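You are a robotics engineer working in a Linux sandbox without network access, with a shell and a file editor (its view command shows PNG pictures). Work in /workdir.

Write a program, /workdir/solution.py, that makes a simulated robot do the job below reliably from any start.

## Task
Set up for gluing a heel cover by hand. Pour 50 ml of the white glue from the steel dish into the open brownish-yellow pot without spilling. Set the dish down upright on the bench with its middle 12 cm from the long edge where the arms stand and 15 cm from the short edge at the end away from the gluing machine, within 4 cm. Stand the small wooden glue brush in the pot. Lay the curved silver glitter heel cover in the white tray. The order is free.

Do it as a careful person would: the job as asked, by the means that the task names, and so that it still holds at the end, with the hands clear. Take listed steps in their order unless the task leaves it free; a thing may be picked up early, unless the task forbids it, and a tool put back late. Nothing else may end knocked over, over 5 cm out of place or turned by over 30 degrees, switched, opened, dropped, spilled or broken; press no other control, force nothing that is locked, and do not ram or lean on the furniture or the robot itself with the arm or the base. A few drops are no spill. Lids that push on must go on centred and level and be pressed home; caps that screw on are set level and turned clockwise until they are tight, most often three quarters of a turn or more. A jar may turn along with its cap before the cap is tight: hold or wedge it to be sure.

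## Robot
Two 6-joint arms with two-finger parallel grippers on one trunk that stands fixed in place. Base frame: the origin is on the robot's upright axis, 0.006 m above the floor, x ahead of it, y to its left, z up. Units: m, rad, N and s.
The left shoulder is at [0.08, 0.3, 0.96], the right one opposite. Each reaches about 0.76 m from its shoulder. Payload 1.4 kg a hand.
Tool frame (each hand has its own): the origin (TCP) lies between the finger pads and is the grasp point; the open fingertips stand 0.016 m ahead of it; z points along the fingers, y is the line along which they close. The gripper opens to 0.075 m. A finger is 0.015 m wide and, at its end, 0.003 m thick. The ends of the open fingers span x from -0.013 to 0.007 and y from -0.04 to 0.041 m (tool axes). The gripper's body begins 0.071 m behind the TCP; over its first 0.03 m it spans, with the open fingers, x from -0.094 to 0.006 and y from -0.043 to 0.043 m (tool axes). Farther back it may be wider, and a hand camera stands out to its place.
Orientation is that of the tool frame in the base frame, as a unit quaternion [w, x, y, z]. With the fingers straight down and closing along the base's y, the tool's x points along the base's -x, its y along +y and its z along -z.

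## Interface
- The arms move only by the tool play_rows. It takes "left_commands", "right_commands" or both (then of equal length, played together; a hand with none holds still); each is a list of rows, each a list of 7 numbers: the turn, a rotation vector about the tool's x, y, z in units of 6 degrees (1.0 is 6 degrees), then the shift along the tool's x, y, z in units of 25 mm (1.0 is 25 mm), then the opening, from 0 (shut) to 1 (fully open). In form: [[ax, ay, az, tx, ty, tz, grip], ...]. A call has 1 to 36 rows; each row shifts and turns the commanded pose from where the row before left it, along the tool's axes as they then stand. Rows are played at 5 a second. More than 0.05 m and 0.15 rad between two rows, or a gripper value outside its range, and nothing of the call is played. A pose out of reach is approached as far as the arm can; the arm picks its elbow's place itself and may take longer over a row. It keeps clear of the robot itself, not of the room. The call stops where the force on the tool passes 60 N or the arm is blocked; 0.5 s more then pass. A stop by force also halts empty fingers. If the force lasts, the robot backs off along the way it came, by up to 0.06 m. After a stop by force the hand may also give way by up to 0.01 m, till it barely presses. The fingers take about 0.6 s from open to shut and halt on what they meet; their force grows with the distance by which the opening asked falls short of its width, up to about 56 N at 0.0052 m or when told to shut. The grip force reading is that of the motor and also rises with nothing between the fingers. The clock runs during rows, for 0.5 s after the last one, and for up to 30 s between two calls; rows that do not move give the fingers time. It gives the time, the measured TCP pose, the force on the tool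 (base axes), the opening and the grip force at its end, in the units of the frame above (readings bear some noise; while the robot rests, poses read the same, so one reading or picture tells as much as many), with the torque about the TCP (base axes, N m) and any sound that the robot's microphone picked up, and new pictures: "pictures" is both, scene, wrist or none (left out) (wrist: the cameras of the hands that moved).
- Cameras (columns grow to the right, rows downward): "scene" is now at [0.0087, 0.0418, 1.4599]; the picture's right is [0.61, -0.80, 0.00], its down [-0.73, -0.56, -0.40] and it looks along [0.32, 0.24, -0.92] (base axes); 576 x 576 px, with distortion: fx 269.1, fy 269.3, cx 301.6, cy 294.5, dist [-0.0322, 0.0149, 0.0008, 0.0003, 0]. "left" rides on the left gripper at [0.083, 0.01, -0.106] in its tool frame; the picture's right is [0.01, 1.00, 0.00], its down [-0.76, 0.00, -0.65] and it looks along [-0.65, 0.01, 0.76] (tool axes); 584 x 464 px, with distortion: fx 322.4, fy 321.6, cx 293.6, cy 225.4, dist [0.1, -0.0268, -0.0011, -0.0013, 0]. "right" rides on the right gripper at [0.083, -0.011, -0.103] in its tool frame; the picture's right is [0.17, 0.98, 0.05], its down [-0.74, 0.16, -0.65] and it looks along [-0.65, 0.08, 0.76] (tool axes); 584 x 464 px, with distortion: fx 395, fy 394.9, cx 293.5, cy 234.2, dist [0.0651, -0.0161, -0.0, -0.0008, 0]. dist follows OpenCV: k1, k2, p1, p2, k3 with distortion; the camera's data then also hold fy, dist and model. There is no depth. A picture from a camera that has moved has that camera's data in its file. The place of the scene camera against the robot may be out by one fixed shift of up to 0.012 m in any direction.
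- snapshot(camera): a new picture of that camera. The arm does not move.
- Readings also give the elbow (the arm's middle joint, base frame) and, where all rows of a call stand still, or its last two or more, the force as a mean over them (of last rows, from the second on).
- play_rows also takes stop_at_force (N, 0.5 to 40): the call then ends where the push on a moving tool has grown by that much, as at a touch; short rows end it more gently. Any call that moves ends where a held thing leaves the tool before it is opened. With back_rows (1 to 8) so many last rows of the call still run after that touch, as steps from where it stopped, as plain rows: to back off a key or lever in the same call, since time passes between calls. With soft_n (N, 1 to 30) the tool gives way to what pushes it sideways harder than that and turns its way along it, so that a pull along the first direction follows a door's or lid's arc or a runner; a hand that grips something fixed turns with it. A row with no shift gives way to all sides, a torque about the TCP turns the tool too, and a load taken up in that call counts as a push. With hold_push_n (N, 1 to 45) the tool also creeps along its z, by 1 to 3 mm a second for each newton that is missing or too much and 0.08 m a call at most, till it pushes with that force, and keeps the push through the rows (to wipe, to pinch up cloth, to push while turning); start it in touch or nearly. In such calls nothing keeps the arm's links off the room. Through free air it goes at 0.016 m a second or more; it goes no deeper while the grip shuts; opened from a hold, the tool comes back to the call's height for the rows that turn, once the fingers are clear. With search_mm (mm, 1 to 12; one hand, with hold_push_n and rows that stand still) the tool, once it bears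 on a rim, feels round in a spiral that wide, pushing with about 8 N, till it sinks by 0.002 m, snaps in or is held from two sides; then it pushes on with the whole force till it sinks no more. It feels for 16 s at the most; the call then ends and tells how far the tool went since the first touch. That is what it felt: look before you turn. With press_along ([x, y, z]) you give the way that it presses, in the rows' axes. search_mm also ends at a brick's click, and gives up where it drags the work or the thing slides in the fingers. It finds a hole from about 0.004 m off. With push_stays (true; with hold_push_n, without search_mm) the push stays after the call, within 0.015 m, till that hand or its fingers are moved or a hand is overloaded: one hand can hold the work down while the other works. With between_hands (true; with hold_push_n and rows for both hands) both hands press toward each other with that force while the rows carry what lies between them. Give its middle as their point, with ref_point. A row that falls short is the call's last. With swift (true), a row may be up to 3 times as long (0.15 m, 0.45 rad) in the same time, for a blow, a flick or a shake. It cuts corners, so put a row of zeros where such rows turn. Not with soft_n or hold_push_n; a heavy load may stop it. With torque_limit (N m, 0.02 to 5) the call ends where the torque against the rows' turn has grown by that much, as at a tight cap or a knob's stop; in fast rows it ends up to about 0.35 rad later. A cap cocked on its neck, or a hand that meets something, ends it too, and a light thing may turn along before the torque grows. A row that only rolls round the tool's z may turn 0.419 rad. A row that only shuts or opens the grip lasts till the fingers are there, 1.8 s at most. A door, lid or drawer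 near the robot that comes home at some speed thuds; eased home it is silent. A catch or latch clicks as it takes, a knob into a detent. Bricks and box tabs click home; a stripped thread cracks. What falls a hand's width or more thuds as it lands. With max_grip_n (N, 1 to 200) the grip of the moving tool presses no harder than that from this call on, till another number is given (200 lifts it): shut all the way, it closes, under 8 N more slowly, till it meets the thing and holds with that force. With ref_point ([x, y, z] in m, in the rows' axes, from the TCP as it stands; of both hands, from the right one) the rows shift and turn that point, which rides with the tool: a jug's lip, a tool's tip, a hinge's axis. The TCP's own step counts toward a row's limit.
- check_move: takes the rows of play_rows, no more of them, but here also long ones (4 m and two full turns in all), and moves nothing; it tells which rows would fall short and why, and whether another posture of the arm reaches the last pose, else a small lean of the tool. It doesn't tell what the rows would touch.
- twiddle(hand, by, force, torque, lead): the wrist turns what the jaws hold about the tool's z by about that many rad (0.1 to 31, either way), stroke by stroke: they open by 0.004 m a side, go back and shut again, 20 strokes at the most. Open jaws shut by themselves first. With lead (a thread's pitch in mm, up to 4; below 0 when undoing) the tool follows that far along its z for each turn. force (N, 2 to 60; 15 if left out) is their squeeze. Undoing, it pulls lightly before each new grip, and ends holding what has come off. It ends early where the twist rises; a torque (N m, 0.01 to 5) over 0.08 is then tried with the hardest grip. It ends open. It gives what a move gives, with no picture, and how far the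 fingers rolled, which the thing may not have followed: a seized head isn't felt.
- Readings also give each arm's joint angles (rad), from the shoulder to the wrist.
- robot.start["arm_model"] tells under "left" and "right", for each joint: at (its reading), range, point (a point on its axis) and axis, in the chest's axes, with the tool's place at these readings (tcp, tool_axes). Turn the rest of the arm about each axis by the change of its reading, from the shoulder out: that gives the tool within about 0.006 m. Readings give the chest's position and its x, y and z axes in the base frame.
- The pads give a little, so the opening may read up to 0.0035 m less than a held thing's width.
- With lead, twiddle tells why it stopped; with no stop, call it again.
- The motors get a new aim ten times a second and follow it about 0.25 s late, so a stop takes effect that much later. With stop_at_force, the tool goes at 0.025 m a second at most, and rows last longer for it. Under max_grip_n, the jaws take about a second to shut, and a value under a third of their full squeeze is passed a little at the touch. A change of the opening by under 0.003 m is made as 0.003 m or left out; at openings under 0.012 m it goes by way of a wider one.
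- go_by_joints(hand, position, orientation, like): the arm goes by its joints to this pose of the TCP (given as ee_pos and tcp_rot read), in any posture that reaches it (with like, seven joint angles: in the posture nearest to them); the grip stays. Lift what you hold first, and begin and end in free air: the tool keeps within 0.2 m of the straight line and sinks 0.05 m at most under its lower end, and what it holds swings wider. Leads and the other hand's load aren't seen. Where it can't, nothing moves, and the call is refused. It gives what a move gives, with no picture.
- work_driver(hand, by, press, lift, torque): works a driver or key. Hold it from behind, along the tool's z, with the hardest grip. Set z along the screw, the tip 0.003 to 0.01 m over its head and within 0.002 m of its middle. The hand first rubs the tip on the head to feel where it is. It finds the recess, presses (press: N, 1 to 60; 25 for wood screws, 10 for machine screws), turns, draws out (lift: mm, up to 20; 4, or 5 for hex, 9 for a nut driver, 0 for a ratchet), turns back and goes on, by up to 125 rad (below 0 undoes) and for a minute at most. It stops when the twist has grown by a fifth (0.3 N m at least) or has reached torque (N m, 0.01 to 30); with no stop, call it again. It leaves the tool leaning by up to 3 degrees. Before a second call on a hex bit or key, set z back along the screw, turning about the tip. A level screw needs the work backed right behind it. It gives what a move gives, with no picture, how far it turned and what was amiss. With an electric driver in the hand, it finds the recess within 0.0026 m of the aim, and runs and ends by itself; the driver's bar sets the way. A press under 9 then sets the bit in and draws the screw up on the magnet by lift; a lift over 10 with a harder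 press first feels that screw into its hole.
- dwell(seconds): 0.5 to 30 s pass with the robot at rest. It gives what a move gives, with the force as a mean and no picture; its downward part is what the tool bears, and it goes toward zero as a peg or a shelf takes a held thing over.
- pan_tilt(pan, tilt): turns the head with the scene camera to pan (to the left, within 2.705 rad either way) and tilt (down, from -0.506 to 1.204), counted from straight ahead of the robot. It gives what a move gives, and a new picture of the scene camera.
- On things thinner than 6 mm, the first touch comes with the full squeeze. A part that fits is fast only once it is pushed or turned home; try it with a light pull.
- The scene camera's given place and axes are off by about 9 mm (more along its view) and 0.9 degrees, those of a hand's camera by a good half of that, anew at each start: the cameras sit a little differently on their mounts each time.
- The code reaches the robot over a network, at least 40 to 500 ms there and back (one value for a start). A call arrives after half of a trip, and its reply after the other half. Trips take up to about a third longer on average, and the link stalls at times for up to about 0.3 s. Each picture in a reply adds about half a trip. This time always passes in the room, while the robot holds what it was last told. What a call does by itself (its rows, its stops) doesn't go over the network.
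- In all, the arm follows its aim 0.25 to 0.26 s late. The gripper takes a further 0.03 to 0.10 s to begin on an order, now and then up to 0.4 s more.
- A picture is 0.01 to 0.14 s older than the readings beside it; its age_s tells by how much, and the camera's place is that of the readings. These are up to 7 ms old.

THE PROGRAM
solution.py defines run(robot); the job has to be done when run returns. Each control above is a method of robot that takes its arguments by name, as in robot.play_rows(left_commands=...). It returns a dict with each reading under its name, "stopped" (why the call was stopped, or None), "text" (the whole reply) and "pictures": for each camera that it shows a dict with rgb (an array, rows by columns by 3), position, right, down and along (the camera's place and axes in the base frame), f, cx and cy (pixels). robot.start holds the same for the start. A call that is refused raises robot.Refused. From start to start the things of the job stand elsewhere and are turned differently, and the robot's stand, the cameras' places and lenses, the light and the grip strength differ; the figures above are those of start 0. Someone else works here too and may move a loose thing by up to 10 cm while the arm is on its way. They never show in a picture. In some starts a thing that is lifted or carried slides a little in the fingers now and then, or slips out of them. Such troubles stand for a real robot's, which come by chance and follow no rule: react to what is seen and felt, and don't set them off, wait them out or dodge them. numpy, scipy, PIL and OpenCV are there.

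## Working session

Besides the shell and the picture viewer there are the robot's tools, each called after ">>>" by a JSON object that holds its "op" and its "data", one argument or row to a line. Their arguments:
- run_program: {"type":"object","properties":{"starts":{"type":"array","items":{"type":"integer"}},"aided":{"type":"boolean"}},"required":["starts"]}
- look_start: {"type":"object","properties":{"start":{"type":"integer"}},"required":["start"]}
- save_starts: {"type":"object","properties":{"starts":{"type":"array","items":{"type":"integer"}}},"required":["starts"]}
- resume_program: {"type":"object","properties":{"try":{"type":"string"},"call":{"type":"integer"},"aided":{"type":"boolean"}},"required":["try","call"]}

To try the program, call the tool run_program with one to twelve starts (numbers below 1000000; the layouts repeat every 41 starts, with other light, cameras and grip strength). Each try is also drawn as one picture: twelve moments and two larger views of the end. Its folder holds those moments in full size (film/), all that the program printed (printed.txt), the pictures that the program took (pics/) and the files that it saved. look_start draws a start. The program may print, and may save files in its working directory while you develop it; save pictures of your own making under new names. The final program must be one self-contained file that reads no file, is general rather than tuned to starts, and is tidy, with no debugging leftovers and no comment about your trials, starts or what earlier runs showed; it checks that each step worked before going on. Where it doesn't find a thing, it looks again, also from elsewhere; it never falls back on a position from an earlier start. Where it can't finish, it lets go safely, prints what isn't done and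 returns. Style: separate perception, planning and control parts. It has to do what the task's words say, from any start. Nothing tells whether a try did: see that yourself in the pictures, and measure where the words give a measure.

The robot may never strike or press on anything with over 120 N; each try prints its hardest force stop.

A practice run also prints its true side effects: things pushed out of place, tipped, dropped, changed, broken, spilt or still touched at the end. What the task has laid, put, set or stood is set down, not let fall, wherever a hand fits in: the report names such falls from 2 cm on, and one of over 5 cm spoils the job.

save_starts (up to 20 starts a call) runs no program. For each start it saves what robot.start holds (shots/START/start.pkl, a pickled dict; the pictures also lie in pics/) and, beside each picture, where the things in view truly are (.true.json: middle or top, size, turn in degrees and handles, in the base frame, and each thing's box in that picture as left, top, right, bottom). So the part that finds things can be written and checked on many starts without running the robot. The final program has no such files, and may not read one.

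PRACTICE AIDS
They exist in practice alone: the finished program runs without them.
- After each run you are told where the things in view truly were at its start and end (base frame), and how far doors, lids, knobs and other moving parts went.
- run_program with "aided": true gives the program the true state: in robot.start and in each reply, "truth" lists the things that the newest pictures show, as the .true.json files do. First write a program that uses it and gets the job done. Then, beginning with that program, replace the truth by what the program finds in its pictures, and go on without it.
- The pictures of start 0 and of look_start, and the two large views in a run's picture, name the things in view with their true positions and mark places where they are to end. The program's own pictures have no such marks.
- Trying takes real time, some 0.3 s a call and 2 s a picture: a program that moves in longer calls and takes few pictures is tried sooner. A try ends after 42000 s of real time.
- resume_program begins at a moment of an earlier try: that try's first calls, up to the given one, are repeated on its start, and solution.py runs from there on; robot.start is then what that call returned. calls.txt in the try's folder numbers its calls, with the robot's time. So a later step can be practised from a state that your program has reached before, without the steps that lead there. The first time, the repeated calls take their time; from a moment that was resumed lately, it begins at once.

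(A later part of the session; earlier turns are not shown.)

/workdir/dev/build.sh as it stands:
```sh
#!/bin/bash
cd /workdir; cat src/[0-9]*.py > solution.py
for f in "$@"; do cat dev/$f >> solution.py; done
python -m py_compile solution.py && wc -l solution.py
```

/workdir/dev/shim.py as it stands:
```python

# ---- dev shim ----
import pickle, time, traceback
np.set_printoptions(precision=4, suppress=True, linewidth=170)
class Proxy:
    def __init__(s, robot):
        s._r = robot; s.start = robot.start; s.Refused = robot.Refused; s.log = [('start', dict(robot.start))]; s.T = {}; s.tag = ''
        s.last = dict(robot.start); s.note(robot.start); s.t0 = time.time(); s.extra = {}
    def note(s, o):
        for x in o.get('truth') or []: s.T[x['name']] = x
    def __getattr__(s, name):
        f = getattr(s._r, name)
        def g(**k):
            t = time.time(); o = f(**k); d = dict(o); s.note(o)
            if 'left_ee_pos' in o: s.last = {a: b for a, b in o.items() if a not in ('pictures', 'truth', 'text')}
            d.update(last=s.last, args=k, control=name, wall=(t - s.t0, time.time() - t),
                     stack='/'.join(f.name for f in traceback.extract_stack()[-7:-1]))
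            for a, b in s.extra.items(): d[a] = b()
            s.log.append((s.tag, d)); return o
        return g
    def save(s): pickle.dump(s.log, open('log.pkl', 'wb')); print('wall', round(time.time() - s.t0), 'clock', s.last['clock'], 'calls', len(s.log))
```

```bash
cd /workdir && cat src/50_room.py src/60_plans.py
```

```text
# ---- the room and free moves ------------------------------------------------
# Boxes in the bench's frame at scale 1: the top, then what stands on the mat, the machine, the shelves.
BENCH_BOXES = np.array([[(-1.5, 0.0, -0.8), (0.0, 1.0, 0.0)], [(-1.5, 0.23, 0.0), (0.0, 1.0, 0.025)],
                        [(-0.2, 0.27, 0.0), (0.0, 1.0, 0.045)], [(-1.5, 0.27, 0.0), (-0.55, 1.0, 0.09)],
                        [(-1.5, 0.45, 0.0), (0.0, 1.0, 0.13)], [(-0.3, 0.45, 0.0), (0.0, 1.0, 0.25)],
                        [(-1.5, 0.45, 0.0), (-1.15, 1.0, 0.40)], [(0.2, 0.0, -0.8), (0.8, 1.0, 0.8)]])
ARM_BERTH = 0.052       # the robot lets its arms come no closer
NO_LOAD = np.zeros((0, 4))


def as_balls(points, radius):
    return np.c_[points, np.broadcast_to(radius, len(points))]


def carried_balls(pose, balls):
    return np.c_[pose.to_world(balls[:, :3]), balls[:, 3]]


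def ball_distance(points, balls):
    return (np.linalg.norm(points[:, None] - balls[:, :3], axis=2) - balls[:, 3]).min(1)


def share_in_sight(eye, points, balls):
    """The share of the points that no ball hides from the eye."""
    rays, centres = unit(points - eye), balls[:, :3] - eye
    along = np.clip(rays @ centres.T, 0, np.linalg.norm(points - eye, axis=1)[:, None])
    return (np.linalg.norm(rays[:, None] * along[..., None] - centres, axis=2) > balls[:, 3]).all(1).mean()


def box_corners(box):
    return np.array(list(itertools.product(*np.transpose(box))))


def vessel_distance(points, vessel):
    """Distance to a vessel, taken as solid."""
    x, y, z = vessel.frame.to_local(points).T
    radius = vessel.radius + vessel.flare * np.clip(z, -vessel.height, 0)
    beyond = np.c_[np.hypot(x, y) - radius, np.maximum(z, -vessel.height - z)]
    return np.linalg.norm(np.maximum(beyond, 0), axis=1) + np.minimum(beyond.max(1), 0)


class Room:
    """What an arm has to keep clear of: the bench, the things on it and the other arm."""

    def __init__(self, bench, places, other_arm):
        self.bench, self.tray, self.other_arm = bench, places.get(TRAY), other_arm
        self.balls = other_arm + [0, 0, 0, ARM_BERTH]
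        self.vessels = [place for place in places.values() if isinstance(place, Vessel)]
        if BRUSH in places:
            line = np.linspace(-0.45, 0.45, 7)[:, None] * [BRUSH_LENGTH, 0, 0]
            self.balls = np.vstack([self.balls, as_balls(places[BRUSH].to_world(line), 0.007)])

    def clearance(self, balls):
        points = balls[:, :3]
        gaps = [box_distance(points, TRUNK), ball_distance(points, self.balls)]
        gaps += [vessel_distance(points, vessel) for vessel in self.vessels]
        if self.bench is None:
            gaps.append(points[:, 2] - BENCH_HEIGHT - 0.16)
        else:
            local = self.bench.frame.to_local(points)[:, None]
            gaps.append(box_distance(local, BENCH_BOXES.swapaxes(0, 1) * self.bench.scale).min(1))
        if self.tray is not None:
            local = self.tray.to_local(points)
            aside = box_distance(local[:, :2], np.outer([-0.5, 0.5], TRAY_SIZE[:2] * self.bench.scale))
            gaps.append(np.hypot(aside, np.maximum(local[:, 2], 0)))
        return (np.min(gaps, axis=0) - balls[:, 3]).min()


def tip_balls(opening):
    return np.array([(0.0, side * (opening / 2 + 0.003), 0.006, 0.010) for side in (-1, 1)])


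def free_gap(model, room, tool, opening, load=NO_LOAD):
    """The clearance of the whole arm, with its fingertips and a load (balls in tool axes)."""
    ends = carried_balls(tool, np.vstack([tip_balls(opening), load]))
    return room.clearance(np.vstack([model.balls(tool, opening), ends]))


def plan_route(model, room, start, goal, opening, load):
    """A way through free air by the joints, arched over whatever is in between."""
    first, last = (model.kinematics.angles(model.as_read(pose)) for pose in (start, goal))
    if first is None or last is None:
        raise Trouble("a pose is out of reach")
    shares = np.linspace(0, 1, int(abs(last - first).max() / 0.08) + 6)
    ends = [min(free_gap(model, room, pose, opening, load) - 0.003, 0.03) for pose in (start, goal)]
    if ends[1] < -0.012:
        raise Trouble("something is in the arm's way")
    wanted = np.interp(shares, [0, 0.3, 0.7, 1], [ends[0], 0.03, 0.03, ends[1]])
    if start.gap(goal)[0] < 0.05:
        wanted = np.minimum(wanted, min(ends))
    routes = []
    for arch in np.arange(0, 0.65, 0.08):
        angles = first + shares[:, None] * (last - first)
        angles[:, 1] -= arch * abs(np.sin(np.pi * shares)) ** 0.6
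        poses = [model.as_true(model.kinematics.tool(a)) for a in angles]
        spare = min(free_gap(model, room, pose, opening, load) - least for pose, least in zip(poses, wanted))
        if spare >= 0:
            return poses[1:-1] + [goal]
        routes.append((spare, poses[1:-1] + [goal]))
    spare, poses = max(routes, key=lambda route: route[0])
    if spare < -0.02:
        raise Trouble("no clear way for the arm")
    return poses


def hand_axes(outward, pitch=0.0, roll=0.0):
    """Fingers down with the camera toward the shoulder, then leant outward and rolled."""
    return turn_z(outward) @ turn_y(-pitch) @ FINGERS_DOWN @ turn_z(roll)


def plan_rest(model):
    """Where an arm waits, high and out of the head camera's way."""
    swing, out = (0.4, 0.29) if model.kinematics.base[1] > 0 else (-0.95, 0.30)
    return model.as_true(Pose(model.kinematics.base + heading(swing) * out + UP * 0.06, hand_axes(swing, 0.15)))


def plan_look(model, room, target, radius, distance, slope=radians(25), veer=0.0):
    """A pose whose camera shows a thing past the fingers.

    If it can, it looks from so far, so much off plumb, and veering so much from the arm's own direction.
    """
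    outward, shares = model.outward(target) + veer, np.linspace(0.1, 0.7, 7)
    body = target + box_corners([(-0.4, -0.4, -0.9), (0.4, 0.4, 0)]) * radius
    turns = np.arange(-7, 9) * math.pi / 8
    options = np.array(list(itertools.product((0, 0.15, 0.3, 0.6, -0.15, -0.3), np.arange(-1, 6) * 0.08, turns, turns)))
    costs = abs(options) @ [3, 4, 0.4, 0.15] + (options[:, 0] < 0)
    for farther, flatter, aside, roll in options[np.argsort(costs, kind="stable")]:
        length = distance * (1 + farther)
        slant = max(radians(22), model.sight_limit + math.asin(radius / length))
        sight = hand_axes(outward + aside, slope + flatter, roll)
        eye, axes = target - sight[:, 2] * length, sight @ turn_y(slant)
        tool = Pose(eye - axes @ model.mount.p, axes)
        if model.slack(tool) > 0.12 and free_gap(model, room, tool, FULL_OPENING) > 0.03 \
                and (box_distance(eye + np.outer(shares, target - eye), TRUNK) > shares * radius).all() \
                and share_in_sight(eye, body, room.other_arm) > 0.7:
            return tool
    raise Trouble("no pose to look from")


# ---- grasps and placings ----------------------------------------------------
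def reaches(model, *poses):
    return all(model.slack(pose) > 0.07 for pose in poses)


def tightness(gap, ample):
    """A cost that grows as a clearance shrinks below an ample one."""
    return max(0.0, 1 - gap / ample) ** 2


def lifted(model, room, pose, height, load=None):
    """The pose raised, and drawn toward the shoulder or off the trunk as far as need be, or None."""
    inward = -heading(model.outward(pose.p))
    for nearer, ahead in ((0, 0), (0.15, 0), (0.3, 0), (0, 0.3), (0.3, 0.3), (0, 0.6), (0.5, 0.5)):
        option = pose.shifted((UP + inward * nearer + heading(0) * ahead) * height)
        if reaches(model, option) and (load is None or free_gap(model, room, option, 0.01, load) > 0) \
                and all(room.clearance(model.balls(pose.toward(option, share), 0.01)) > 0.006 for share in (0.5, 1)):
            return option
    return None


def cost_of(option):
    """An option is None if it is impossible, else a tuple that begins with its cost."""
    return option[0] if option else math.inf


def ranked(options):
    """The possible options, cheapest first."""
    return sorted((option for option in options if cost_of(option) < math.inf), key=cost_of)


def cheapest(options):
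    return next(iter(ranked(options)), None)


# The cover is pinched up into a fold, with both fingertips pressing on it.
FOLD_OPENING = 0.060
FOLD_PRESS = 0.026      # how far the command goes beyond the touch
FOLD_LIFT = 0.11
FOLD_POINT = np.array([0.002, 0.0, TIP_AHEAD])
FOLD_LOAD = np.array([(0.0, side * 0.03, 0.055, 0.025) for side in (-1, 1)])

CoverPlan = namedtuple("CoverPlan", "cost grasp flip pitch")


def fold_pose(cover, flip, pitch, lean=0.0):
    axes = cover.R @ turn_z(flip + math.pi / 2) @ turn_x(lean) @ turn_y(-pitch) @ FINGERS_DOWN
    return Pose(cover.to_world([0, -0.003, 0]) - axes @ FOLD_POINT, axes)


def laying_opening(tool):
    """How far the fingers open in the tray: the less, the more the lower one would dig in."""
    return FOLD_OPENING * (1.07 - 1.1 * abs(tool.R[2, 1]))


def plan_laying(model, room, tray, flip, pitch):
    """The cost and tool pose for laying the held cover along the tray, or None."""
    options = []
    off_trunk = heading(0) + UP
    changes = itertools.product((0, -0.15, 0.15), np.arange(-3, 4) * 0.17, np.arange(-4, 5) * 0.12, (0, 0.007, 0.014))
    for cost, (skew, more, lean, dodge) in sorted((np.abs(c) @ [2, 1.2, 2.5, 45], c) for c in changes):
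        if cost > cost_of(cheapest(options)):
            break
        for end in (0, math.pi):
            cover = tray @ Pose(UP * (0.004 - TRAY_SIZE[2]) * room.bench.scale, turn_z(end + skew))
            tool = fold_pose(cover.shifted(cover.R[:, 1] * 0.01 + off_trunk * dodge), flip, pitch + more, lean)
            if reaches(model, tool.raised(0.05), tool.raised(-0.015)):
                gap = room.clearance(model.balls(tool, laying_opening(tool)))
                if gap > 0.002 and lifted(model, room, tool, FOLD_LIFT, FOLD_LOAD):
                    options.append((cost + 3 * tightness(gap, 0.015), tool))
    return cheapest(options)


def plan_cover(model, room, cover, tray):
    """How an arm best takes the cover to the tray, or None."""
    options = []
    for pitch, flip in itertools.product((0, 0.17, -0.17, 0.34, -0.34, 0.51, -0.51), (0, math.pi)):
        grasp = fold_pose(cover, flip, pitch)
        gap = room.clearance(model.balls(grasp, FOLD_OPENING))
        cost = 1.5 * abs(pitch) + 3 * tightness(gap, 0.015) + tightness(model.slack(grasp), 0.3)
        if gap < 0.002 or cost > cost_of(cheapest(options)):
            continue
        if reaches(model, grasp.raised(-FOLD_PRESS - 0.015), grasp, grasp.raised(0.045)) \
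                and lifted(model, room, grasp, FOLD_LIFT):
            laying = plan_laying(model, room, tray, flip, pitch)
            if laying:
                options.append(CoverPlan(cost + laying[0], grasp, flip, pitch))
    return cheapest(options)


# The brush is taken near its handle's end, if it can be with the fingers slanted toward its head.
BRUSH_OPENING = 0.026
BRUSH_LIFT = 0.07
BRUSH_OVER_RIM = 0.025
REGRASP_COST = 1.0

BrushPlan = namedtuple("BrushPlan", "cost grasp stopover")      # with a stopover it is laid down and taken anew


def brush_load(in_hand, scale):
    return as_balls(in_hand.to_world(np.outer([-0.4, 0, 0.22, 0.42], [BRUSH_LENGTH * scale, 0, 0])), 0.011)


def brush_hold(scale, flip, slant, from_end):
    """The tool's pose in the frame of the brush."""
    axes = turn_y(-slant) @ turn_z(flip) @ FINGERS_DOWN
    tips = [from_end - BRUSH_LENGTH * scale / 2, 0, -BRUSH_RADIUS]
    return Pose(tips - axes @ [0.001 - 0.006 * axes[2, 0], 0, TIP_AHEAD], axes)


def plan_standing(model, room, pot, in_hand, least_slack=0.06):
    """The cost and tool pose for standing the held brush in the pot, or None."""
    options = []
    floor = pot.centre - UP * POT.depth * pot.scale
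    slants = [(0.0, 0.0)] + list(itertools.product((0.15, 0.28), np.arange(8) * math.pi / 4))
    for drop, (slant, side), spin in itertools.product((0.002, 0.009), slants, np.arange(40) * math.pi / 20):
        cost = 40 * drop + abs(slant - 0.15)
        if cost > cost_of(cheapest(options)):
            continue
        axes = turn(heading(side) * slant) @ turn_z(spin) @ turn_y(math.pi / 2)
        middle = floor + UP * (drop - axes[2, 0] * BRUSH_LENGTH * pot.scale / 2) - axes[:, 0] * FLAT * 0.02
        tool = Pose(middle, axes) @ in_hand.inverse()
        above = over_rim(tool, pot)
        if all(model.slack(pose) > least_slack for pose in (tool, above)):
            gap = min(room.clearance(model.balls(pose, BRUSH_OPENING)) for pose in (tool, above))
            slack = min(map(model.slack, (tool, above)))
            if gap > 0.002:
                options.append((cost + 3 * tightness(gap, 0.014) + tightness(slack, 0.3), tool))
    return cheapest(options)


def over_rim(release, pot):
    return release.raised(pot.height + BRUSH_OVER_RIM)


def plan_glance(model, room, above, load):
    """A pose beside one over the pot, so that the fingers don't hide the pot."""
    ahead = unit(above.R[:, 2] * FLAT)
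    poses = [above.shifted(turn_z(way) @ ahead * by) for way, by in ((2.0, 0.08), (-2.0, 0.08), (math.pi, 0.1))]
    return next((pose for pose in poses if reaches(model, pose) and free_gap(model, room, pose, 0.01, load) > 0.012),
                above)


def cost_at_brush(model, room, tool):
    """What it costs to have the fingers round the lying brush; infinite if they can't be."""
    if not (reaches(model, tool.raised(0.04), tool.raised(-0.015)) and lifted(model, room, tool, BRUSH_LIFT)):
        return math.inf
    gap = min(room.clearance(model.balls(tool.raised(z), BRUSH_OPENING)) for z in (0, 0.04))
    return 3 * tightness(gap, 0.012) if gap > 0.002 else math.inf


def plan_stopover(model, room, brush, holds):
    """How to lay the brush where one of the holds, given with their costs, can be had, or None."""
    bench, grasps, best = room.bench, [], None
    for from_end, flip, slant, lean in itertools.product((0.05, 0.02), (0, math.pi), np.arange(-4, 5) * 0.2,
                                                         np.arange(-3, 4) * 0.13):
        grasp = brush @ Pose(np.zeros(3), turn_x(lean)) @ brush_hold(bench.scale, flip, slant, from_end)
        grasps.append((cost_at_brush(model, room, grasp) + 2 * abs(lean) + 0.3 * abs(slant), grasp))
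    grasps = ranked(grasps)[:8]
    for x, y, way in itertools.product(np.arange(-0.6, -0.25, 0.05), (0.07, 0.11, 0.15), np.arange(-4, 5) * 0.4):
        spot = bench.frame.to_world([x, y, BRUSH_RADIUS])
        laid = Pose(spot, turn_z(model.outward(spot) + way))
        if room.clearance(brush_load(laid.raised(0.026), bench.scale)) < 0.018:
            continue
        onward = min(cost + cost_at_brush(model, room, laid @ hold) for cost, hold in holds)
        for cost, grasp in grasps:
            cost += onward + apart(spot, brush.p) + REGRASP_COST
            if cost < cost_of(best):
                stopover = laid @ brush.inverse() @ grasp
                best = cheapest([best, BrushPlan(cost + cost_at_brush(model, room, stopover), grasp, stopover)])
    return best


def plan_brush(model, room, brush, pot):
    """How to take the brush to the pot, or None.  The room is without the brush.

    If it can be, the hand's camera ends up above the fingers, where it sees the pot.
    """
    return plan_brush_with(model, room, brush, pot, 0.0) or plan_brush_with(model, room, brush, pot, math.pi)


def plan_brush_with(model, room, brush, pot, flip):
    holds, options = [], []
    for from_end, slant in itertools.product((0.024, 0.016), np.arange(-1, 5) * 0.2):
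        hold = brush_hold(pot.scale, flip, slant, from_end)
        standing = plan_standing(model, room, pot, hold.inverse(), least_slack=0.14)
        if standing:
            holds.append((standing[0] + 0.5 * abs(slant - 0.6) + 100 * (0.024 - from_end), hold))
    for (cost, hold), lean in itertools.product(holds, np.arange(-2, 3) * 0.14):
        grasp = brush @ Pose(np.zeros(3), turn_x(lean)) @ hold
        options.append(BrushPlan(cost + 2 * abs(lean) + cost_at_brush(model, room, grasp), grasp, None))
    if cost_of(cheapest(options)) > cost_of(cheapest(holds)) + REGRASP_COST:
        options.append(plan_stopover(model, room, brush, ranked(holds)[:4]))
    return cheapest(options)


# The dish is held by its wall, above the glue, and tipped over the far side of its rim.
WALL_OPENING = 0.028
LEAST_HOLD = 0.009      # of the fingertips under the rim
DISH_LIFT = 0.11
WALL_POINT = np.array([0.0, 0.0, 0.008])
LIP_BEYOND = 0.010      # the lip's place past the pot's middle, as glue runs back under it
POUR_GAP = 0.008        # between the dish's foot and the pot's rim
UNAIMED_RISE = 0.02     # so much higher it stays till it has been seen beside the pot

Pour = namedtuple("Pour", "cost lip bearing")    # the lip's way from the dish's middle, in tool axes


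def tilt_keeping(dish, ml):
    """The tilt at which so much glue stays in the dish."""
    most = radians(72)
    if dish.capacity(most, GLUE_HEAD) > ml:
        return most
    return brentq(lambda tilt: dish.capacity(tilt, GLUE_HEAD) - ml, 0.0, most, xtol=1e-3)


def wall_grasp(dish, side, pitch, flip):
    slope = math.atan(dish.flare)
    axes = turn_z(side) @ turn_y(slope) @ turn_z(flip + math.pi / 2) @ turn_y(-pitch) @ FINGERS_DOWN
    overlap = 0.008 * math.cos(pitch) + 0.007 * abs(math.sin(pitch))
    depth = np.clip(dish.level * dish.scale - 0.002, 0.011, 0.025) - overlap
    return Pose(dish.wall(side, depth / dish.scale) - axes @ WALL_POINT, axes)


def hold_depth(in_hand):
    """How far the fingertips reach under the held dish's rim."""
    return max((in_hand.p - [x, 0, TIP_AHEAD]) @ in_hand.axis for x in ArmModel.FINGER[0, 1:3])


def backed_off(grasp, by):
    """A pose on the way along which the fingers come onto the dish's wall."""
    return grasp.shifted(unit(UP - grasp.R[:, 1] * grasp.R[2, 1] - grasp.R[:, 2] * 0.7) * by)


def pour_pose(in_hand, pour, pot, tilt):
    """The tool pose that holds the dish at a tilt with its lip over the pot."""
    across = unit(np.cross(in_hand.axis, pour.lip))
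    out = np.cross(across, in_hand.axis)
    lip = Pose(in_hand.centre + out * in_hand.radius, np.c_[out, across, in_hand.axis])
    under = max(in_hand.height * (math.cos(tilt) - in_hand.flare * math.sin(tilt)), 0.008)
    place = pot.centre + heading(pour.bearing) * LIP_BEYOND + UP * (under + POUR_GAP)
    return Pose(place, turn_z(pour.bearing) @ turn_y(tilt)) @ lip.inverse()


def plan_pour(model, room, in_hand, pot, tilt, eye):
    """Over which side of the dish and in which direction to pour, in sight of an eye, or None."""
    options = []
    opposite = unit(in_hand.centre - WALL_POINT)
    ring = np.arange(8) * math.pi / 4
    for aside, toward in itertools.product(np.arange(-4, 5) * 0.3, np.arange(24) * math.pi / 12):
        pour = Pour(0.0, turn(in_hand.axis * aside) @ opposite, toward)
        poses = [pour_pose(in_hand, pour, pot, angle) for angle in np.linspace(tilt + 0.12, 0, 4)]
        slack = min(map(model.slack, poses + [poses[-1].raised(UNAIMED_RISE + 0.025)]))
        if slack < 0.09:
            continue
        bodies = [model.balls(pose, 0.0) for pose in poses]
        gap = min(map(room.clearance, bodies))
        if gap > 0.008:
            seen = 0.0
            for pose, body in zip(poses[:3], bodies):
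                dish = in_hand.carried(pose)
                both = np.vstack([body, as_balls(dish.wall(ring, 0.02, 0.02), 0.024)])
                seen += share_in_sight(eye, pot.wall(ring, 0.0), both) + 0.4 * share_in_sight(eye, dish.hull(), body)
            averted = max(angle_between(poses[1].R @ in_hand.axis, eye - pot.p) - radians(55), 0)
            options.append(pour._replace(cost=0.25 * abs(aside) + 4.2 - seen + 10 * averted
                                         + 2 * tightness(gap, 0.035) + 2 * tightness(slack, 0.4)))
    return cheapest(options)


def level_carry(model, room, in_hand, start, end):
    """Tool poses that take the dish, level and high over the bench, to above a pose."""
    first, last = (model.kinematics.angles(model.as_read(pose)) for pose in (start, end))
    if first is None or last is None:
        raise Trouble("a pose is out of reach")
    ends = np.array([pose.to_world(in_hand.centre) for pose in (start, end)])
    ends[:, 2] = np.maximum(ends[:, 2], room.bench.z + in_hand.height + DISH_LIFT)
    poses = []
    for angles, centre in zip(np.linspace(first, last, 16), np.linspace(*ends, 16)):
        axes = model.as_true(model.kinematics.tool(angles)).R
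        axes = turn_onto(axes @ in_hand.axis, UP) @ axes
        pose = Pose(centre - axes @ in_hand.centre, axes)
        nearer = (pose.shifted(-heading(model.outward(pose.p)) * by) for by in np.arange(0, 0.12, 0.005))
        poses.append(next((option for option in nearer if reaches(model, option)), None))
        if poses[-1] is None or room.clearance(model.balls(poses[-1], 0.0)) < 0:
            raise Trouble("no clear way for the dish")
    return poses


def plan_set_down(model, room, in_hand, tool, spot):
    """The cost and tool pose for standing the held dish at a spot or close by, or None."""
    options = []
    level = turn_onto(tool.R @ in_hand.axis, UP) @ tool.R
    shifts = [np.zeros(3)] + [heading(a * math.pi / 4) * by for by in (0.01, 0.015, 0.02, 0.025) for a in range(8)]
    for shift in shifts:
        centre = spot + shift + UP * in_hand.height
        rim = in_hand.but(centre=centre, axis=UP).wall(np.arange(12)[:, None] * math.pi / 6, [0, 0.028])
        free = room.clearance(as_balls(rim.reshape(-1, 3), 0.0))
        cost = 60 * np.linalg.norm(shift) + 3 * tightness(free, 0.011)
        if free < 0.002 or cost > cost_of(cheapest(options)):
            continue
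        for lean, spin in itertools.product((0, 0.06, 0.12), np.arange(-6, 7) * 0.25):
            if cost + 20 * lean > cost_of(cheapest(options)):
                break
            axes = turn(np.cross(heading(model.outward(spot)), UP) * lean) @ turn_z(spin) @ level
            pose = Pose(centre + UP * lean * DISH.foot - axes @ in_hand.centre, axes)
            if reaches(model, pose.raised(-0.012), pose.raised(0.03), backed_off(pose, 0.04)) \
                    and lifted(model, room, pose, DISH_LIFT):
                gap = room.clearance(model.balls(pose, WALL_OPENING))
                if gap > 0.004:
                    options.append((cost + 20 * lean + 0.1 * abs(spin) + 2 * tightness(gap, 0.02)
                                    + tightness(model.slack(pose), 0.3), pose))
    return cheapest(options)


def cost_at_dish(model, room, grasp):
    """What it costs to have the fingers on the dish's wall; infinite if they can't be."""
    if not (reaches(model, grasp, backed_off(grasp, 0.08)) and lifted(model, room, grasp, DISH_LIFT)):
        return math.inf
    gap = min(room.clearance(model.balls(backed_off(grasp, by), WALL_OPENING)) for by in (0, 0.04, 0.08))
    return 2 * tightness(gap, 0.025) + tightness(model.slack(grasp), 0.3) if gap > 0.005 else math.inf


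def plan_dish(model, room, dish, plan_use=None):
    """The cost and pose of a grasp for setting the dish down at its goal, or None.  The room is without it.

    `plan_use` plans a use of the dish as it sits in the hand.  That comes first, even if it takes a second grasp.
    """
    options = []
    for pitch, flip in itertools.product(np.arange(7) * 0.17, (0, math.pi)):
        grasps = [wall_grasp(dish, side, pitch, flip) for side in np.arange(24) * math.pi / 12]
        grasps = ranked((0.8 * pitch + cost_at_dish(model, room, grasp), grasp) for grasp in grasps)[:4]
        if not grasps:
            continue
        in_hand = dish.carried(grasps[0][1].inverse())
        use = cost_of(plan_use(in_hand)) if plan_use else 0.0
        for cost, grasp in grasps:
            if cost + use < cost_of(cheapest(options)):
                down = cost_of(plan_set_down(model, room, in_hand, grasp, room.bench.goal))
                options.append((cost + use + min(down, 4 * REGRASP_COST if plan_use else math.inf), grasp))
    return cheapest(options)


def plan_watch(model, room, pot):
    """A pose from which a hand's camera shows the pot and the air above it."""
    return plan_look(model, room, pot.centre + UP * 0.03, 0.105, 0.41, slope=radians(36), veer=-0.6)
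```

```bash
cd /workdir && dev/build.sh && cp solution.py tmp/final_v2.py && awk 'length>120' solution.py | wc -l; python -m pyflakes solution.py 2>&1 | head; python - <<'EOF'
import re,ast,collections
s=open('/workdir/solution.py').read(); t=ast.parse(s); c=collections.Counter(re.findall(r'\w+',s))
names=set()
for n in ast.walk(t):
    if isinstance(n,(ast.FunctionDef,ast.ClassDef)): names.add(n.name)
    if isinstance(n,ast.Name) and isinstance(n.ctx,ast.Store): names.add(n.id)
    if isinstance(n,ast.Attribute) and isinstance(n.ctx,ast.Store): names.add(n.attr)
    if isinstance(n,ast.alias): names.add(n.asname or n.name)
print([n for n in names if c[n]<2])
for f in ast.walk(t):
    if isinstance(f,ast.FunctionDef):
        loads={n.id for n in ast.walk(f) if isinstance(n,ast.Name) and isinstance(n.ctx,ast.Load)}
        st={n.id for n in ast.walk(f) if isinstance(n,ast.Name) and isinstance(n.ctx,ast.Store)}|{a.arg for a in f.args.args}
        u=st-loads-{'self','_'}
        if u: print(f.name,u)
EOF
cat dev/dump.py dev/only_pour.py; dev/build.sh shim.py trace.py only_pour.py dump.py
```

```text
2357 solution.py
0
python3.13: No module named pyflakes
['__matmul__']

# ---- dev: more pictures, then empty the pot so that the report tells how much was in it ----
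def dump_pot(w):
    arm = w.hand; m = arm.model
    w.inspect(arm, POT); pot = w.places[POT].but(level=0.03); room = w.room(arm, POT, BRUSH)
    b = G['r'].T.get('glue brush'); away = np.array(b['centre']) - G['r'].T['yellow glue pot']['centre']
    opts = []
    for side, pitch, flip in itertools.product(np.arange(12) * math.pi / 6, (0.5, 0.7), (0, math.pi)):
        g = wall_grasp(pot, side, pitch, flip).raised(-0.008)
        if reaches(m, g, backed_off(g, 0.08), g.raised(0.12)) and min(room.clearance(m.balls(backed_off(g, by), WALL_OPENING)) for by in (0, 0.04)) > 0.005:
            ih = pot.carried(g.inverse()); a0 = m.kinematics.angles(m.as_read(g.raised(0.12))); best = None
            for dp, dr in itertools.product(np.arange(0, 1.3, 0.2), np.arange(-3.2, 3.3, 0.2)):
                a = a0 + [0, 0, 0, -dp, 0, dr]
                if (a > m.kinematics.low + .1).all() and (a < m.kinematics.high - .1).all():
                    t = m.kinematics.tool(a); best = cheapest([best, (max((t.R @ ih.axis)[2], -0.8) + .05 * dp, t)])
            if best: opts.append((best[0] + .3 * heading(side) @ unit(away * FLAT), g, best[1]))
    c, g, t = cheapest(opts); say('dump', c)
    arm.grip = WALL_OPENING; arm.travel(w.room(arm, BRUSH), backed_off(g, 0.08)); arm.settle(); arm.follow(g, speed=.05); arm.settle(); arm.set_grip(0.0, 0.01)
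    arm.follow(g.raised(0.12)); arm.travel(room, m.as_true(t)); w.link.call('dwell', seconds=5); say('dumped', mm(arm.opening)); arm.look()
def extra(w): dump_pot(w)

def job(robot):
    work = Workplace(robot)
    print(LookRound(work).attempt() or PourGlue(work).attempt())
2473 solution.py
```

>>> {"op": "run_program", "data": {
  "starts": [3903,4735,5354,4113,5147,5561],
  "aided": true
}}

```text
start 3903: the program ran to its end; ended at 311 s after 194 calls; force stops 0; side effects: glue pot tipped; spilled 57 ml or g; glue pot was pushed out of place; glue pot is still touched; something was spilt; picture: runs/038_start3903/film.png
truly, at the start (base frame, m): steel glue dish middle [0.615, -0.214, 0.75], turned -119.0 degrees; yellow glue pot middle [0.505, -0.07, 0.772], turned -111.0 degrees; bench back strip top [0.27, 0.059, 0.731], turned 137.0 degrees; glue brush middle [0.45, -0.149, 0.735], turned -65.0 degrees; long glitter heel cover middle [0.377, -0.054, 0.731], its own corners [[0.408, -0.031, 0.731], [0.381, 0.017, 0.731], [0.329, -0.108, 0.731], [0.382, -0.092, 0.731]], 100% lying open; white work tray middle [0.267, 0.074, 0.745], turned -94.0 degrees; batch card middle [0.306, 0.268, 0.739], turned 146.0 degrees; glued block of batch cards middle [0.307, 0.261, 0.735], turned 139.0 degrees; tally sheet middle [0.387, 0.371, 0.743], its own corners [[0.494, 0.385, 0.743], [0.41, 0.476, 0.743], [0.281, 0.358, 0.743], [0.365, 0.267, 0.743]], 100% lying open; rubber stamp middle [0.393, 0.176, 0.77], turned 137.0 degrees; tally book middle [0.399, 0.382, 0.737], turned 133.0 degrees; yellow pull ring middle [0.308, 0.426, 0.733], turned 145.0 degrees; glue pot lid middle [0.306, 0.493, 0.735], turned 137.0 degrees; wooden mallet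 middle [0.222, 0.537, 0.782], turned -162.0 degrees; large shoe heel middle [0.531, 0.201, 0.743], turned 71.0 degrees; large shoe heel middle [0.571, 0.365, 0.756], turned 113.0 degrees
truly, at the end (base frame, m): steel glue dish middle [0.674, -0.318, 0.75], turned -111.0 degrees; yellow glue pot middle [0.641, 0.115, 1.168], turned 117.0 degrees; bench back strip top [0.27, 0.059, 0.731], turned 137.0 degrees; glue brush middle [0.45, -0.149, 0.735], turned -65.0 degrees; long glitter heel cover middle [0.377, -0.054, 0.731], its own corners [[0.408, -0.031, 0.731], [0.381, 0.017, 0.731], [0.329, -0.108, 0.731], [0.382, -0.092, 0.731]], 100% lying open; white work tray middle [0.267, 0.074, 0.745], turned -94.0 degrees; tally sheet middle [0.387, 0.371, 0.743], its own corners [[0.494, 0.385, 0.743], [0.41, 0.476, 0.743], [0.281, 0.358, 0.743], [0.365, 0.267, 0.743]], 100% lying open; yellow pull ring middle [0.308, 0.426, 0.733], turned 145.0 degrees; tally book middle [0.399, 0.382, 0.737], turned 133.0 degrees; glue pot lid middle [0.306, 0.493, 0.735], turned 137.0 degrees; batch card middle [0.306, 0.268, 0.739], turned 146.0 degrees; glued block of batch cards middle [0.307, 0.261, 0.735], turned 139.0 degrees; wooden mallet middle [0.222, 0.537, 0.782], turned -162.0 degrees; tangle of rubber bands middle [0.176, 0.533, 0.749], turned 151.0 degrees; bundle of maroon heel covers middle [0.316, 0.595, 0.734], turned 141.0 degrees; tangle of rubber bands middle [0.204, 0.584, 0.749], turned 151.0 degrees
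truly, parts that move: power knob turns from 0 (shut) to 90 (open) degrees: 0 at the start, 0 to 0 on the way, 0 at the end
[  7   20.8] scale 0.9784 true 0.9705 head [ 18.   -4.2 -20.4] cam [] goal [ 0.6664 -0.3134  0.7161]
[ 47   77.3] RECOVER Trouble('the right arm stopped: stopped in row 8 (right hand): the held thing left the tool; the commanded pose is now the measured one')
[ 97  150.6] RECOVER Trouble('the right arm stopped: stopped in row 7 (right hand): the held thing left the tool; the commanded pose is now the measured one')
[158  245.9] poured 50.0
[178  282.4] poured stock 49.8
None
[193  311.4] dumped 4.7
wall 1414 clock 311.4 calls 195

start 4735: the program ran to its end; ended at 172 s after 102 calls; force stops 0; side effects: glue pot tipped; spilled 51 ml or g; glue pot was pushed out of place; glue pot is still touched; something was spilt; picture: runs/038_start4735/film.png
truly, at the start (base frame, m): steel glue dish middle [0.6, -0.279, 0.786], turned -38.0 degrees; yellow glue pot middle [0.476, -0.124, 0.808], turned -3.0 degrees; bench back strip top [0.263, 0.086, 0.765], turned 128.0 degrees; glue brush middle [0.369, -0.214, 0.77], turned -42.0 degrees; long glitter heel cover middle [0.358, -0.049, 0.765], its own corners [[0.394, -0.029, 0.765], [0.374, 0.025, 0.765], [0.301, -0.098, 0.765], [0.359, -0.09, 0.765]], 100% lying open; white work tray middle [0.287, 0.085, 0.78], turned -124.0 degrees; rubber stamp middle [0.446, 0.228, 0.806], turned 99.0 degrees; batch card middle [0.333, 0.299, 0.774], turned 137.0 degrees; glued block of batch cards middle [0.333, 0.292, 0.77], turned 130.0 degrees; tally sheet middle [0.433, 0.396, 0.778], its own corners [[0.547, 0.394, 0.778], [0.472, 0.502, 0.778], [0.32, 0.398, 0.778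], [0.394, 0.289, 0.778]], 100% lying open; tally book middle [0.447, 0.405, 0.772], turned 124.0 degrees; large shoe heel middle [0.533, 0.2, 0.778], turned 21.0 degrees; yellow pull ring middle [0.358, 0.464, 0.767], turned 136.0 degrees; small shoe heel middle [0.48, 0.117, 0.774], turned -6.0 degrees; large shoe heel middle [0.625, 0.361, 0.791], turned 105.0 degrees; glue pot lid middle [0.366, 0.535, 0.769], turned 128.0 degrees
truly, at the end (base frame, m): steel glue dish middle [0.625, -0.364, 0.786], turned -25.0 degrees; yellow glue pot middle [0.608, 0.053, 1.205], turned -35.0 degrees; bench back strip top [0.263, 0.086, 0.765], turned 128.0 degrees; glue brush middle [0.369, -0.214, 0.77], turned -42.0 degrees; long glitter heel cover middle [0.358, -0.049, 0.765], its own corners [[0.394, -0.029, 0.765], [0.374, 0.025, 0.765], [0.301, -0.098, 0.765], [0.359, -0.09, 0.765]], 100% lying open; white work tray middle [0.287, 0.085, 0.78], turned -124.0 degrees; yellow pull ring middle [0.358, 0.464, 0.767], turned 136.0 degrees; tally sheet middle [0.433, 0.396, 0.778], its own corners [[0.547, 0.394, 0.778], [0.472, 0.502, 0.778], [0.32, 0.398, 0.778], [0.394, 0.289, 0.778]], 100% lying open; batch card middle [0.333, 0.299, 0.774], turned 137.0 degrees; tally book middle [0.447, 0.405, 0.772], turned 124.0 degrees; glued block of batch cards middle [0.333, 0.292, 0.77], turned 130.0 degrees; glue pot lid middle [0.366, 0.535, 0.769], turned 128.0 degrees; wooden mallet middle [0.285, 0.594, 0.82], turned -170.0 degrees; tangle of rubber bands middle [0.236, 0.597, 0.785], turned 143.0 degrees; rubber stamp middle [0.446, 0.228, 0.806], turned 99.0 degrees; tangle of rubber bands middle [0.273, 0.646, 0.785], turned 143.0 degrees
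[  7   17.7] scale 1.0197 true 1.0273 head [13.8 -5.5  4.2] cam [[-5.4, -1.0, -0.5], [-4.7, -1.0, -0.0]] goal [ 0.6143 -0.3627  0.7649]
[ 66  105.0] poured 50.0
[ 86  142.6] poured stock 48.3
None
[101  171.5] dumped 5.0
wall 1130 clock 171.5 calls 103

start 5354: the program ran to its end; ended at 180 s after 103 calls; force stops 0; side effects: glue pot tipped; spilled 50 ml or g; glue pot was pushed out of place; glue pot is still touched; something was spilt; picture: runs/038_start5354/film.png
truly, at the start (base frame, m): steel glue dish middle [0.62, -0.263, 0.788], turned 62.0 degrees; yellow glue pot middle [0.53, -0.172, 0.811], turned -150.0 degrees; bench back strip top [0.282, 0.061, 0.767], turned 133.0 degrees; glue brush middle [0.479, -0.268, 0.772], turned 117.0 degrees; long glitter heel cover middle [0.387, -0.066, 0.768], its own corners [[0.422, -0.044, 0.768], [0.397, 0.009, 0.768], [0.334, -0.12, 0.768], [0.391, -0.107, 0.768]], 100% lying open; white work tray middle [0.29, 0.082, 0.783], turned -142.0 degrees; batch card middle [0.335, 0.279, 0.777], turned 142.0 degrees; glued block of batch cards middle [0.335, 0.272, 0.773], turned 135.0 degrees; tally sheet middle [0.427, 0.384, 0.781], its own corners [[0.541, 0.391, 0.781], [0.458, 0.493, 0.781], [0.314, 0.376, 0.781], [0.397, 0.274, 0.781]], 100% lying open; tally book middle [0.441, 0.394, 0.775], turned 129.0 degrees; rubber stamp middle [0.424, 0.151, 0.809], turned 116.0 degrees; yellow pull ring middle [0.347, 0.446, 0.77], turned 141.0 degrees; large shoe heel middle [0.506, 0.158, 0.78], turned 40.0 degrees; glue pot lid middle [0.349, 0.517, 0.772], turned 133.0 degrees; large shoe heel middle [0.621, 0.364, 0.794], turned 109.0 degrees; medium shoe heel middle [0.618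, 0.149, 0.779], turned -127.0 degrees
truly, at the end (base frame, m): steel glue dish middle [0.674, -0.372, 0.788], turned 74.0 degrees; yellow glue pot middle [0.665, -0.015, 1.218], turned 130.0 degrees; bench back strip top [0.282, 0.061, 0.767], turned 133.0 degrees; glue brush middle [0.479, -0.268, 0.772], turned 117.0 degrees; long glitter heel cover middle [0.387, -0.066, 0.768], its own corners [[0.422, -0.044, 0.768], [0.397, 0.009, 0.768], [0.334, -0.12, 0.768], [0.391, -0.107, 0.768]], 100% lying open; white work tray middle [0.29, 0.082, 0.783], turned -142.0 degrees; yellow pull ring middle [0.347, 0.446, 0.77], turned 141.0 degrees; tally sheet middle [0.427, 0.384, 0.781], its own corners [[0.541, 0.391, 0.781], [0.458, 0.493, 0.781], [0.314, 0.376, 0.781], [0.397, 0.274, 0.781]], 100% lying open; glue pot lid middle [0.349, 0.517, 0.772], turned 133.0 degrees; tally book middle [0.441, 0.394, 0.775], turned 129.0 degrees; batch card middle [0.335, 0.279, 0.777], turned 142.0 degrees; glued block of batch cards middle [0.335, 0.272, 0.773], turned 135.0 degrees; wooden mallet middle [0.264, 0.57, 0.823], turned -166.0 degrees; tangle of rubber bands middle [0.215, 0.569, 0.788], turned 148.0 degrees; tangle of rubber bands middle [0.248, 0.621, 0.788], turned 148.0 degrees; bundle of maroon heel covers middle [0.366, 0.625, 0.771], turned 138.0 degrees
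[  7   21.9] scale 1.0362 true 1.0288 head [-7.2 24.  -9.9] cam [] goal [ 0.6719 -0.3699  0.7614]
[ 67  110.6] poured 50.0
[ 87  147.3] poured stock 49.7
None
[102  179.9] dumped 5.8
wall 1195 clock 179.9 calls 104

start 4113: the program ran to its end; ended at 225 s after 113 calls; force stops 0; side effects: glue pot tipped; spilled 49 ml or g; glue pot was pushed out of place; glue pot is still touched; something was spilt; picture: runs/038_start4113/film.png
truly, at the start (base frame, m): steel glue dish middle [0.588, -0.231, 0.748], turned 2.0 degrees; yellow glue pot middle [0.513, -0.086, 0.77], turned 157.0 degrees; bench back strip top [0.28, 0.112, 0.729], turned 138.0 degrees; glue brush middle [0.431, -0.15, 0.733], turned 126.0 degrees; long glitter heel cover middle [0.39, 0.001, 0.729], its own corners [[0.421, 0.025, 0.729], [0.393, 0.073, 0.729], [0.344, -0.054, 0.729], [0.397, -0.037, 0.729]], 100% lying open; white work tray middle [0.259, 0.182, 0.743], turned -46.0 degrees; batch card middle [0.313, 0.321, 0.738], turned 147.0 degrees; glued block of batch cards middle [0.314, 0.315, 0.734], turned 140.0 degrees; rubber stamp middle [0.409, 0.21, 0.768], turned 137.0 degrees; tally sheet middle [0.391, 0.427, 0.742], its own corners [[0.497, 0.443, 0.741], [0.411, 0.533, 0.741], [0.285, 0.411, 0.741], [0.371, 0.322, 0.741]], 100% lying open; tally book middle [0.403, 0.438, 0.736], turned 134.0 degrees; yellow pull ring middle [0.311, 0.479, 0.731], turned 146.0 degrees; large shoe heel middle [0.518, 0.249, 0.741], turned 50.0 degrees; small shoe heel middle [0.49, 0.141, 0.738], turned -27.0 degrees; glue pot lid middle [0.307, 0.547, 0.733], turned 138.0 degrees; wooden mallet middle [0.222, 0.589, 0.781], turned -161.0 degrees
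truly, at the end (base frame, m): steel glue dish middle [0.683, -0.254, 0.748], turned -1.0 degrees; yellow glue pot middle [0.636, 0.087, 1.148], turned 155.0 degrees; bench back strip top [0.28, 0.112, 0.729], turned 138.0 degrees; glue brush middle [0.431, -0.15, 0.733], turned 126.0 degrees; long glitter heel cover middle [0.39, 0.001, 0.729], its own corners [[0.421, 0.025, 0.729], [0.393, 0.073, 0.729], [0.344, -0.054, 0.729], [0.397, -0.037, 0.729]], 100% lying open; white work tray middle [0.259, 0.182, 0.743], turned -46.0 degrees; tally sheet middle [0.391, 0.427, 0.742], its own corners [[0.497, 0.443, 0.741], [0.411, 0.533, 0.741], [0.285, 0.411, 0.741], [0.371, 0.322, 0.741]], 100% lying open; tally book middle [0.403, 0.438, 0.736], turned 134.0 degrees; batch card middle [0.313, 0.321, 0.738], turned 147.0 degrees; yellow pull ring middle [0.311, 0.479, 0.731], turned 146.0 degrees; glued block of batch cards middle [0.314, 0.315, 0.734], turned 140.0 degrees; glue pot lid middle [0.307, 0.547, 0.733], turned 138.0 degrees; rubber stamp middle [0.409, 0.21, 0.768], turned 137.0 degrees; wooden mallet middle [0.222, 0.589, 0.781], turned -161.0 degrees; medium shoe heel middle [0.508, 0.528, 0.739], turned 50.0 degrees; tangle of rubber bands middle [0.176, 0.584, 0.748], turned 153.0 degrees
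[  7   19.8] scale 0.9733 true 0.9712 head [ 13.2 -19.7  -1.6] cam [] goal [ 0.6767 -0.256   0.7292]
[ 77  146.5] poured 50.0
[ 97  190.9] poured stock 48.7
None
[112  224.5] dumped 5.9
wall 1311 clock 224.5 calls 114

start 5147: the program ran to its end; ended at 192 s after 98 calls; force stops 0; side effects: glue pot tipped; spilled 52 ml or g; glue pot was pushed out of place; glue pot is still touched; something was spilt; picture: runs/038_start5147/film.png
truly, at the start (base frame, m): steel glue dish middle [0.402, -0.297, 0.77], turned 95.0 degrees; yellow glue pot middle [0.378, -0.191, 0.792], turned -81.0 degrees; bench back strip top [0.313, 0.136, 0.75], turned 95.0 degrees; glue brush middle [0.274, -0.315, 0.754], turned 36.0 degrees; long glitter heel cover middle [0.318, -0.024, 0.75], its own corners [[0.358, -0.028, 0.75], [0.37, 0.028, 0.75], [0.245, -0.033, 0.75], [0.296, -0.057, 0.75]], 100% lying open; white work tray middle [0.292, 0.231, 0.765], turned -147.0 degrees; batch card middle [0.484, 0.272, 0.759], turned 104.0 degrees; glued block of batch cards middle [0.48, 0.267, 0.755], turned 97.0 degrees; medium shoe heel middle [0.5, -0.324, 0.761], turned 52.0 degrees; small shoe heel middle [0.549, -0.248, 0.759], turned -103.0 degrees; small shoe heel middle [0.515, -0.177, 0.759], turned -105.0 degrees; rubber stamp middle [0.483, 0.113, 0.79], turned 91.0 degrees; medium shoe heel middle [0.512, -0.12, 0.76], turned 116.0 degrees; tally sheet middle [0.617, 0.297, 0.763], its own corners [[0.709, 0.234, 0.762], [0.706, 0.362, 0.762], [0.526, 0.359, 0.762], [0.529, 0.231, 0.762]], 100% lying open; green scrap tray middle [0.573, -0.436, 0.769], turned 82.0 degrees; yellow pull ring middle [0.593, 0.393, 0.752], turned 103.0 degrees
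truly, at the end (base frame, m): steel glue dish middle [0.362, -0.416, 0.77], turned 157.0 degrees; yellow glue pot middle [0.501, -0.039, 1.176], turned 34.0 degrees; bench back strip top [0.313, 0.136, 0.75], turned 95.0 degrees; glue brush middle [0.274, -0.315, 0.754], turned 36.0 degrees; long glitter heel cover middle [0.318, -0.024, 0.75], its own corners [[0.358, -0.028, 0.75], [0.37, 0.028, 0.75], [0.245, -0.033, 0.75], [0.296, -0.057, 0.75]], 100% lying open; white work tray middle [0.292, 0.231, 0.765], turned -147.0 degrees; wooden mallet middle [0.604, 0.537, 0.803], turned 156.0 degrees; batch card middle [0.484, 0.272, 0.759], turned 104.0 degrees; glued block of batch cards middle [0.48, 0.267, 0.755], turned 97.0 degrees; tangle of rubber bands middle [0.565, 0.566, 0.769], turned 110.0 degrees; yellow pull ring middle [0.593, 0.393, 0.752], turned 103.0 degrees; tally sheet middle [0.617, 0.297, 0.763], its own corners [[0.709, 0.234, 0.762], [0.706, 0.362, 0.762], [0.526, 0.359, 0.762], [0.529, 0.231, 0.762]], 100% lying open; glue pot lid middle [0.637, 0.446, 0.754], turned 95.0 degrees; tally book middle [0.634, 0.296, 0.757], turned 91.0 degrees; rubber stamp middle [0.483, 0.113, 0.79], turned 91.0 degrees; tangle of rubber bands middle [0.622, 0.586, 0.769], turned 110.0 degrees
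[  7   21.1] scale 1.0091 true 1.0 head [-8.5  0.  -6.4] cam [[5.0, 4.6, 0.2]] goal [ 0.3577 -0.4251  0.7477]
[ 65  119.1] poured 50.0
[ 84  156.9] poured stock 51.3
None
[ 97  191.8] dumped 5.3
wall 1177 clock 191.8 calls 99

start 5561: the program ran to its end; ended at 201 s after 105 calls; force stops 0; side effects: glue pot tipped; spilled 51 ml or g; glue pot was pushed out of place; glue pot is still touched; something was spilt; picture: runs/038_start5561/film.png
truly, at the start (base frame, m): steel glue dish middle [0.66, -0.123, 0.776], turned 136.0 degrees; yellow glue pot middle [0.531, -0.036, 0.799], turned -5.0 degrees; bench back strip top [0.3, 0.149, 0.755], turned 136.0 degrees; glue brush middle [0.556, -0.202, 0.76], turned -176.0 degrees; long glitter heel cover middle [0.412, 0.029, 0.756], its own corners [[0.445, 0.053, 0.756], [0.417, 0.104, 0.756], [0.362, -0.027, 0.756], [0.418, -0.011, 0.756]], 100% lying open; white work tray middle [0.236, 0.244, 0.771], turned -123.0 degrees; rubber stamp middle [0.424, 0.249, 0.797], turned 136.0 degrees; batch card middle [0.339, 0.368, 0.765], turned 145.0 degrees; glued block of batch cards middle [0.34, 0.361, 0.761], turned 138.0 degrees; large shoe heel middle [0.509, 0.322, 0.768], turned 83.0 degrees; tally sheet middle [0.425, 0.476, 0.769], its own corners [[0.537, 0.49, 0.768], [0.449, 0.586, 0.768], [0.313, 0.463, 0.769], [0.401, 0.366, 0.768]], 100% lying open; small shoe heel middle [0.529, 0.169, 0.765], turned -17.0 degrees; tally book middle [0.437, 0.487, 0.763], turned 132.0 degrees; medium shoe heel middle [0.625, 0.263, 0.767], turned -144.0 degrees; large shoe heel middle [0.568, 0.118, 0.763], turned 139.0 degrees; medium shoe heel middle [0.653, 0.394, 0.767], turned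 -54.0 degrees
truly, at the end (base frame, m): steel glue dish middle [0.713, -0.251, 0.776], turned 101.0 degrees; yellow glue pot middle [0.642, 0.141, 1.189], turned -28.0 degrees; bench back strip top [0.3, 0.149, 0.755], turned 136.0 degrees; glue brush middle [0.556, -0.202, 0.76], turned -176.0 degrees; long glitter heel cover middle [0.412, 0.029, 0.756], its own corners [[0.445, 0.053, 0.756], [0.417, 0.104, 0.756], [0.362, -0.027, 0.756], [0.418, -0.011, 0.756]], 100% lying open; white work tray middle [0.236, 0.244, 0.771], turned -123.0 degrees; batch card middle [0.339, 0.368, 0.765], turned 145.0 degrees; glued block of batch cards middle [0.34, 0.361, 0.761], turned 138.0 degrees; tally sheet middle [0.425, 0.476, 0.769], its own corners [[0.537, 0.49, 0.768], [0.449, 0.586, 0.768], [0.313, 0.463, 0.769], [0.401, 0.366, 0.768]], 100% lying open; tally book middle [0.437, 0.487, 0.763], turned 132.0 degrees; yellow pull ring middle [0.342, 0.533, 0.758], turned 144.0 degrees; rubber stamp middle [0.424, 0.249, 0.797], turned 136.0 degrees; glue pot lid middle [0.339, 0.604, 0.76], turned 136.0 degrees; large shoe heel middle [0.509, 0.322, 0.768], turned 83.0 degrees; wooden mallet middle [0.252, 0.651, 0.81], turned -162.0 degrees; tangle of rubber bands middle [0.204, 0.647, 0.775], turned 151.0 degrees
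[  9   28.9] scale 1.0324 true 1.0197 head [36.8 -9.1 -7. ] cam [[-1.7, 1.4, -3.4]] goal [ 0.71   -0.2511  0.7523]
[ 69  129.8] poured 50.0
[ 89  169.1] poured stock 50.7
None
[104  200.5] dumped 6.2
wall 1320 clock 200.5 calls 106
```

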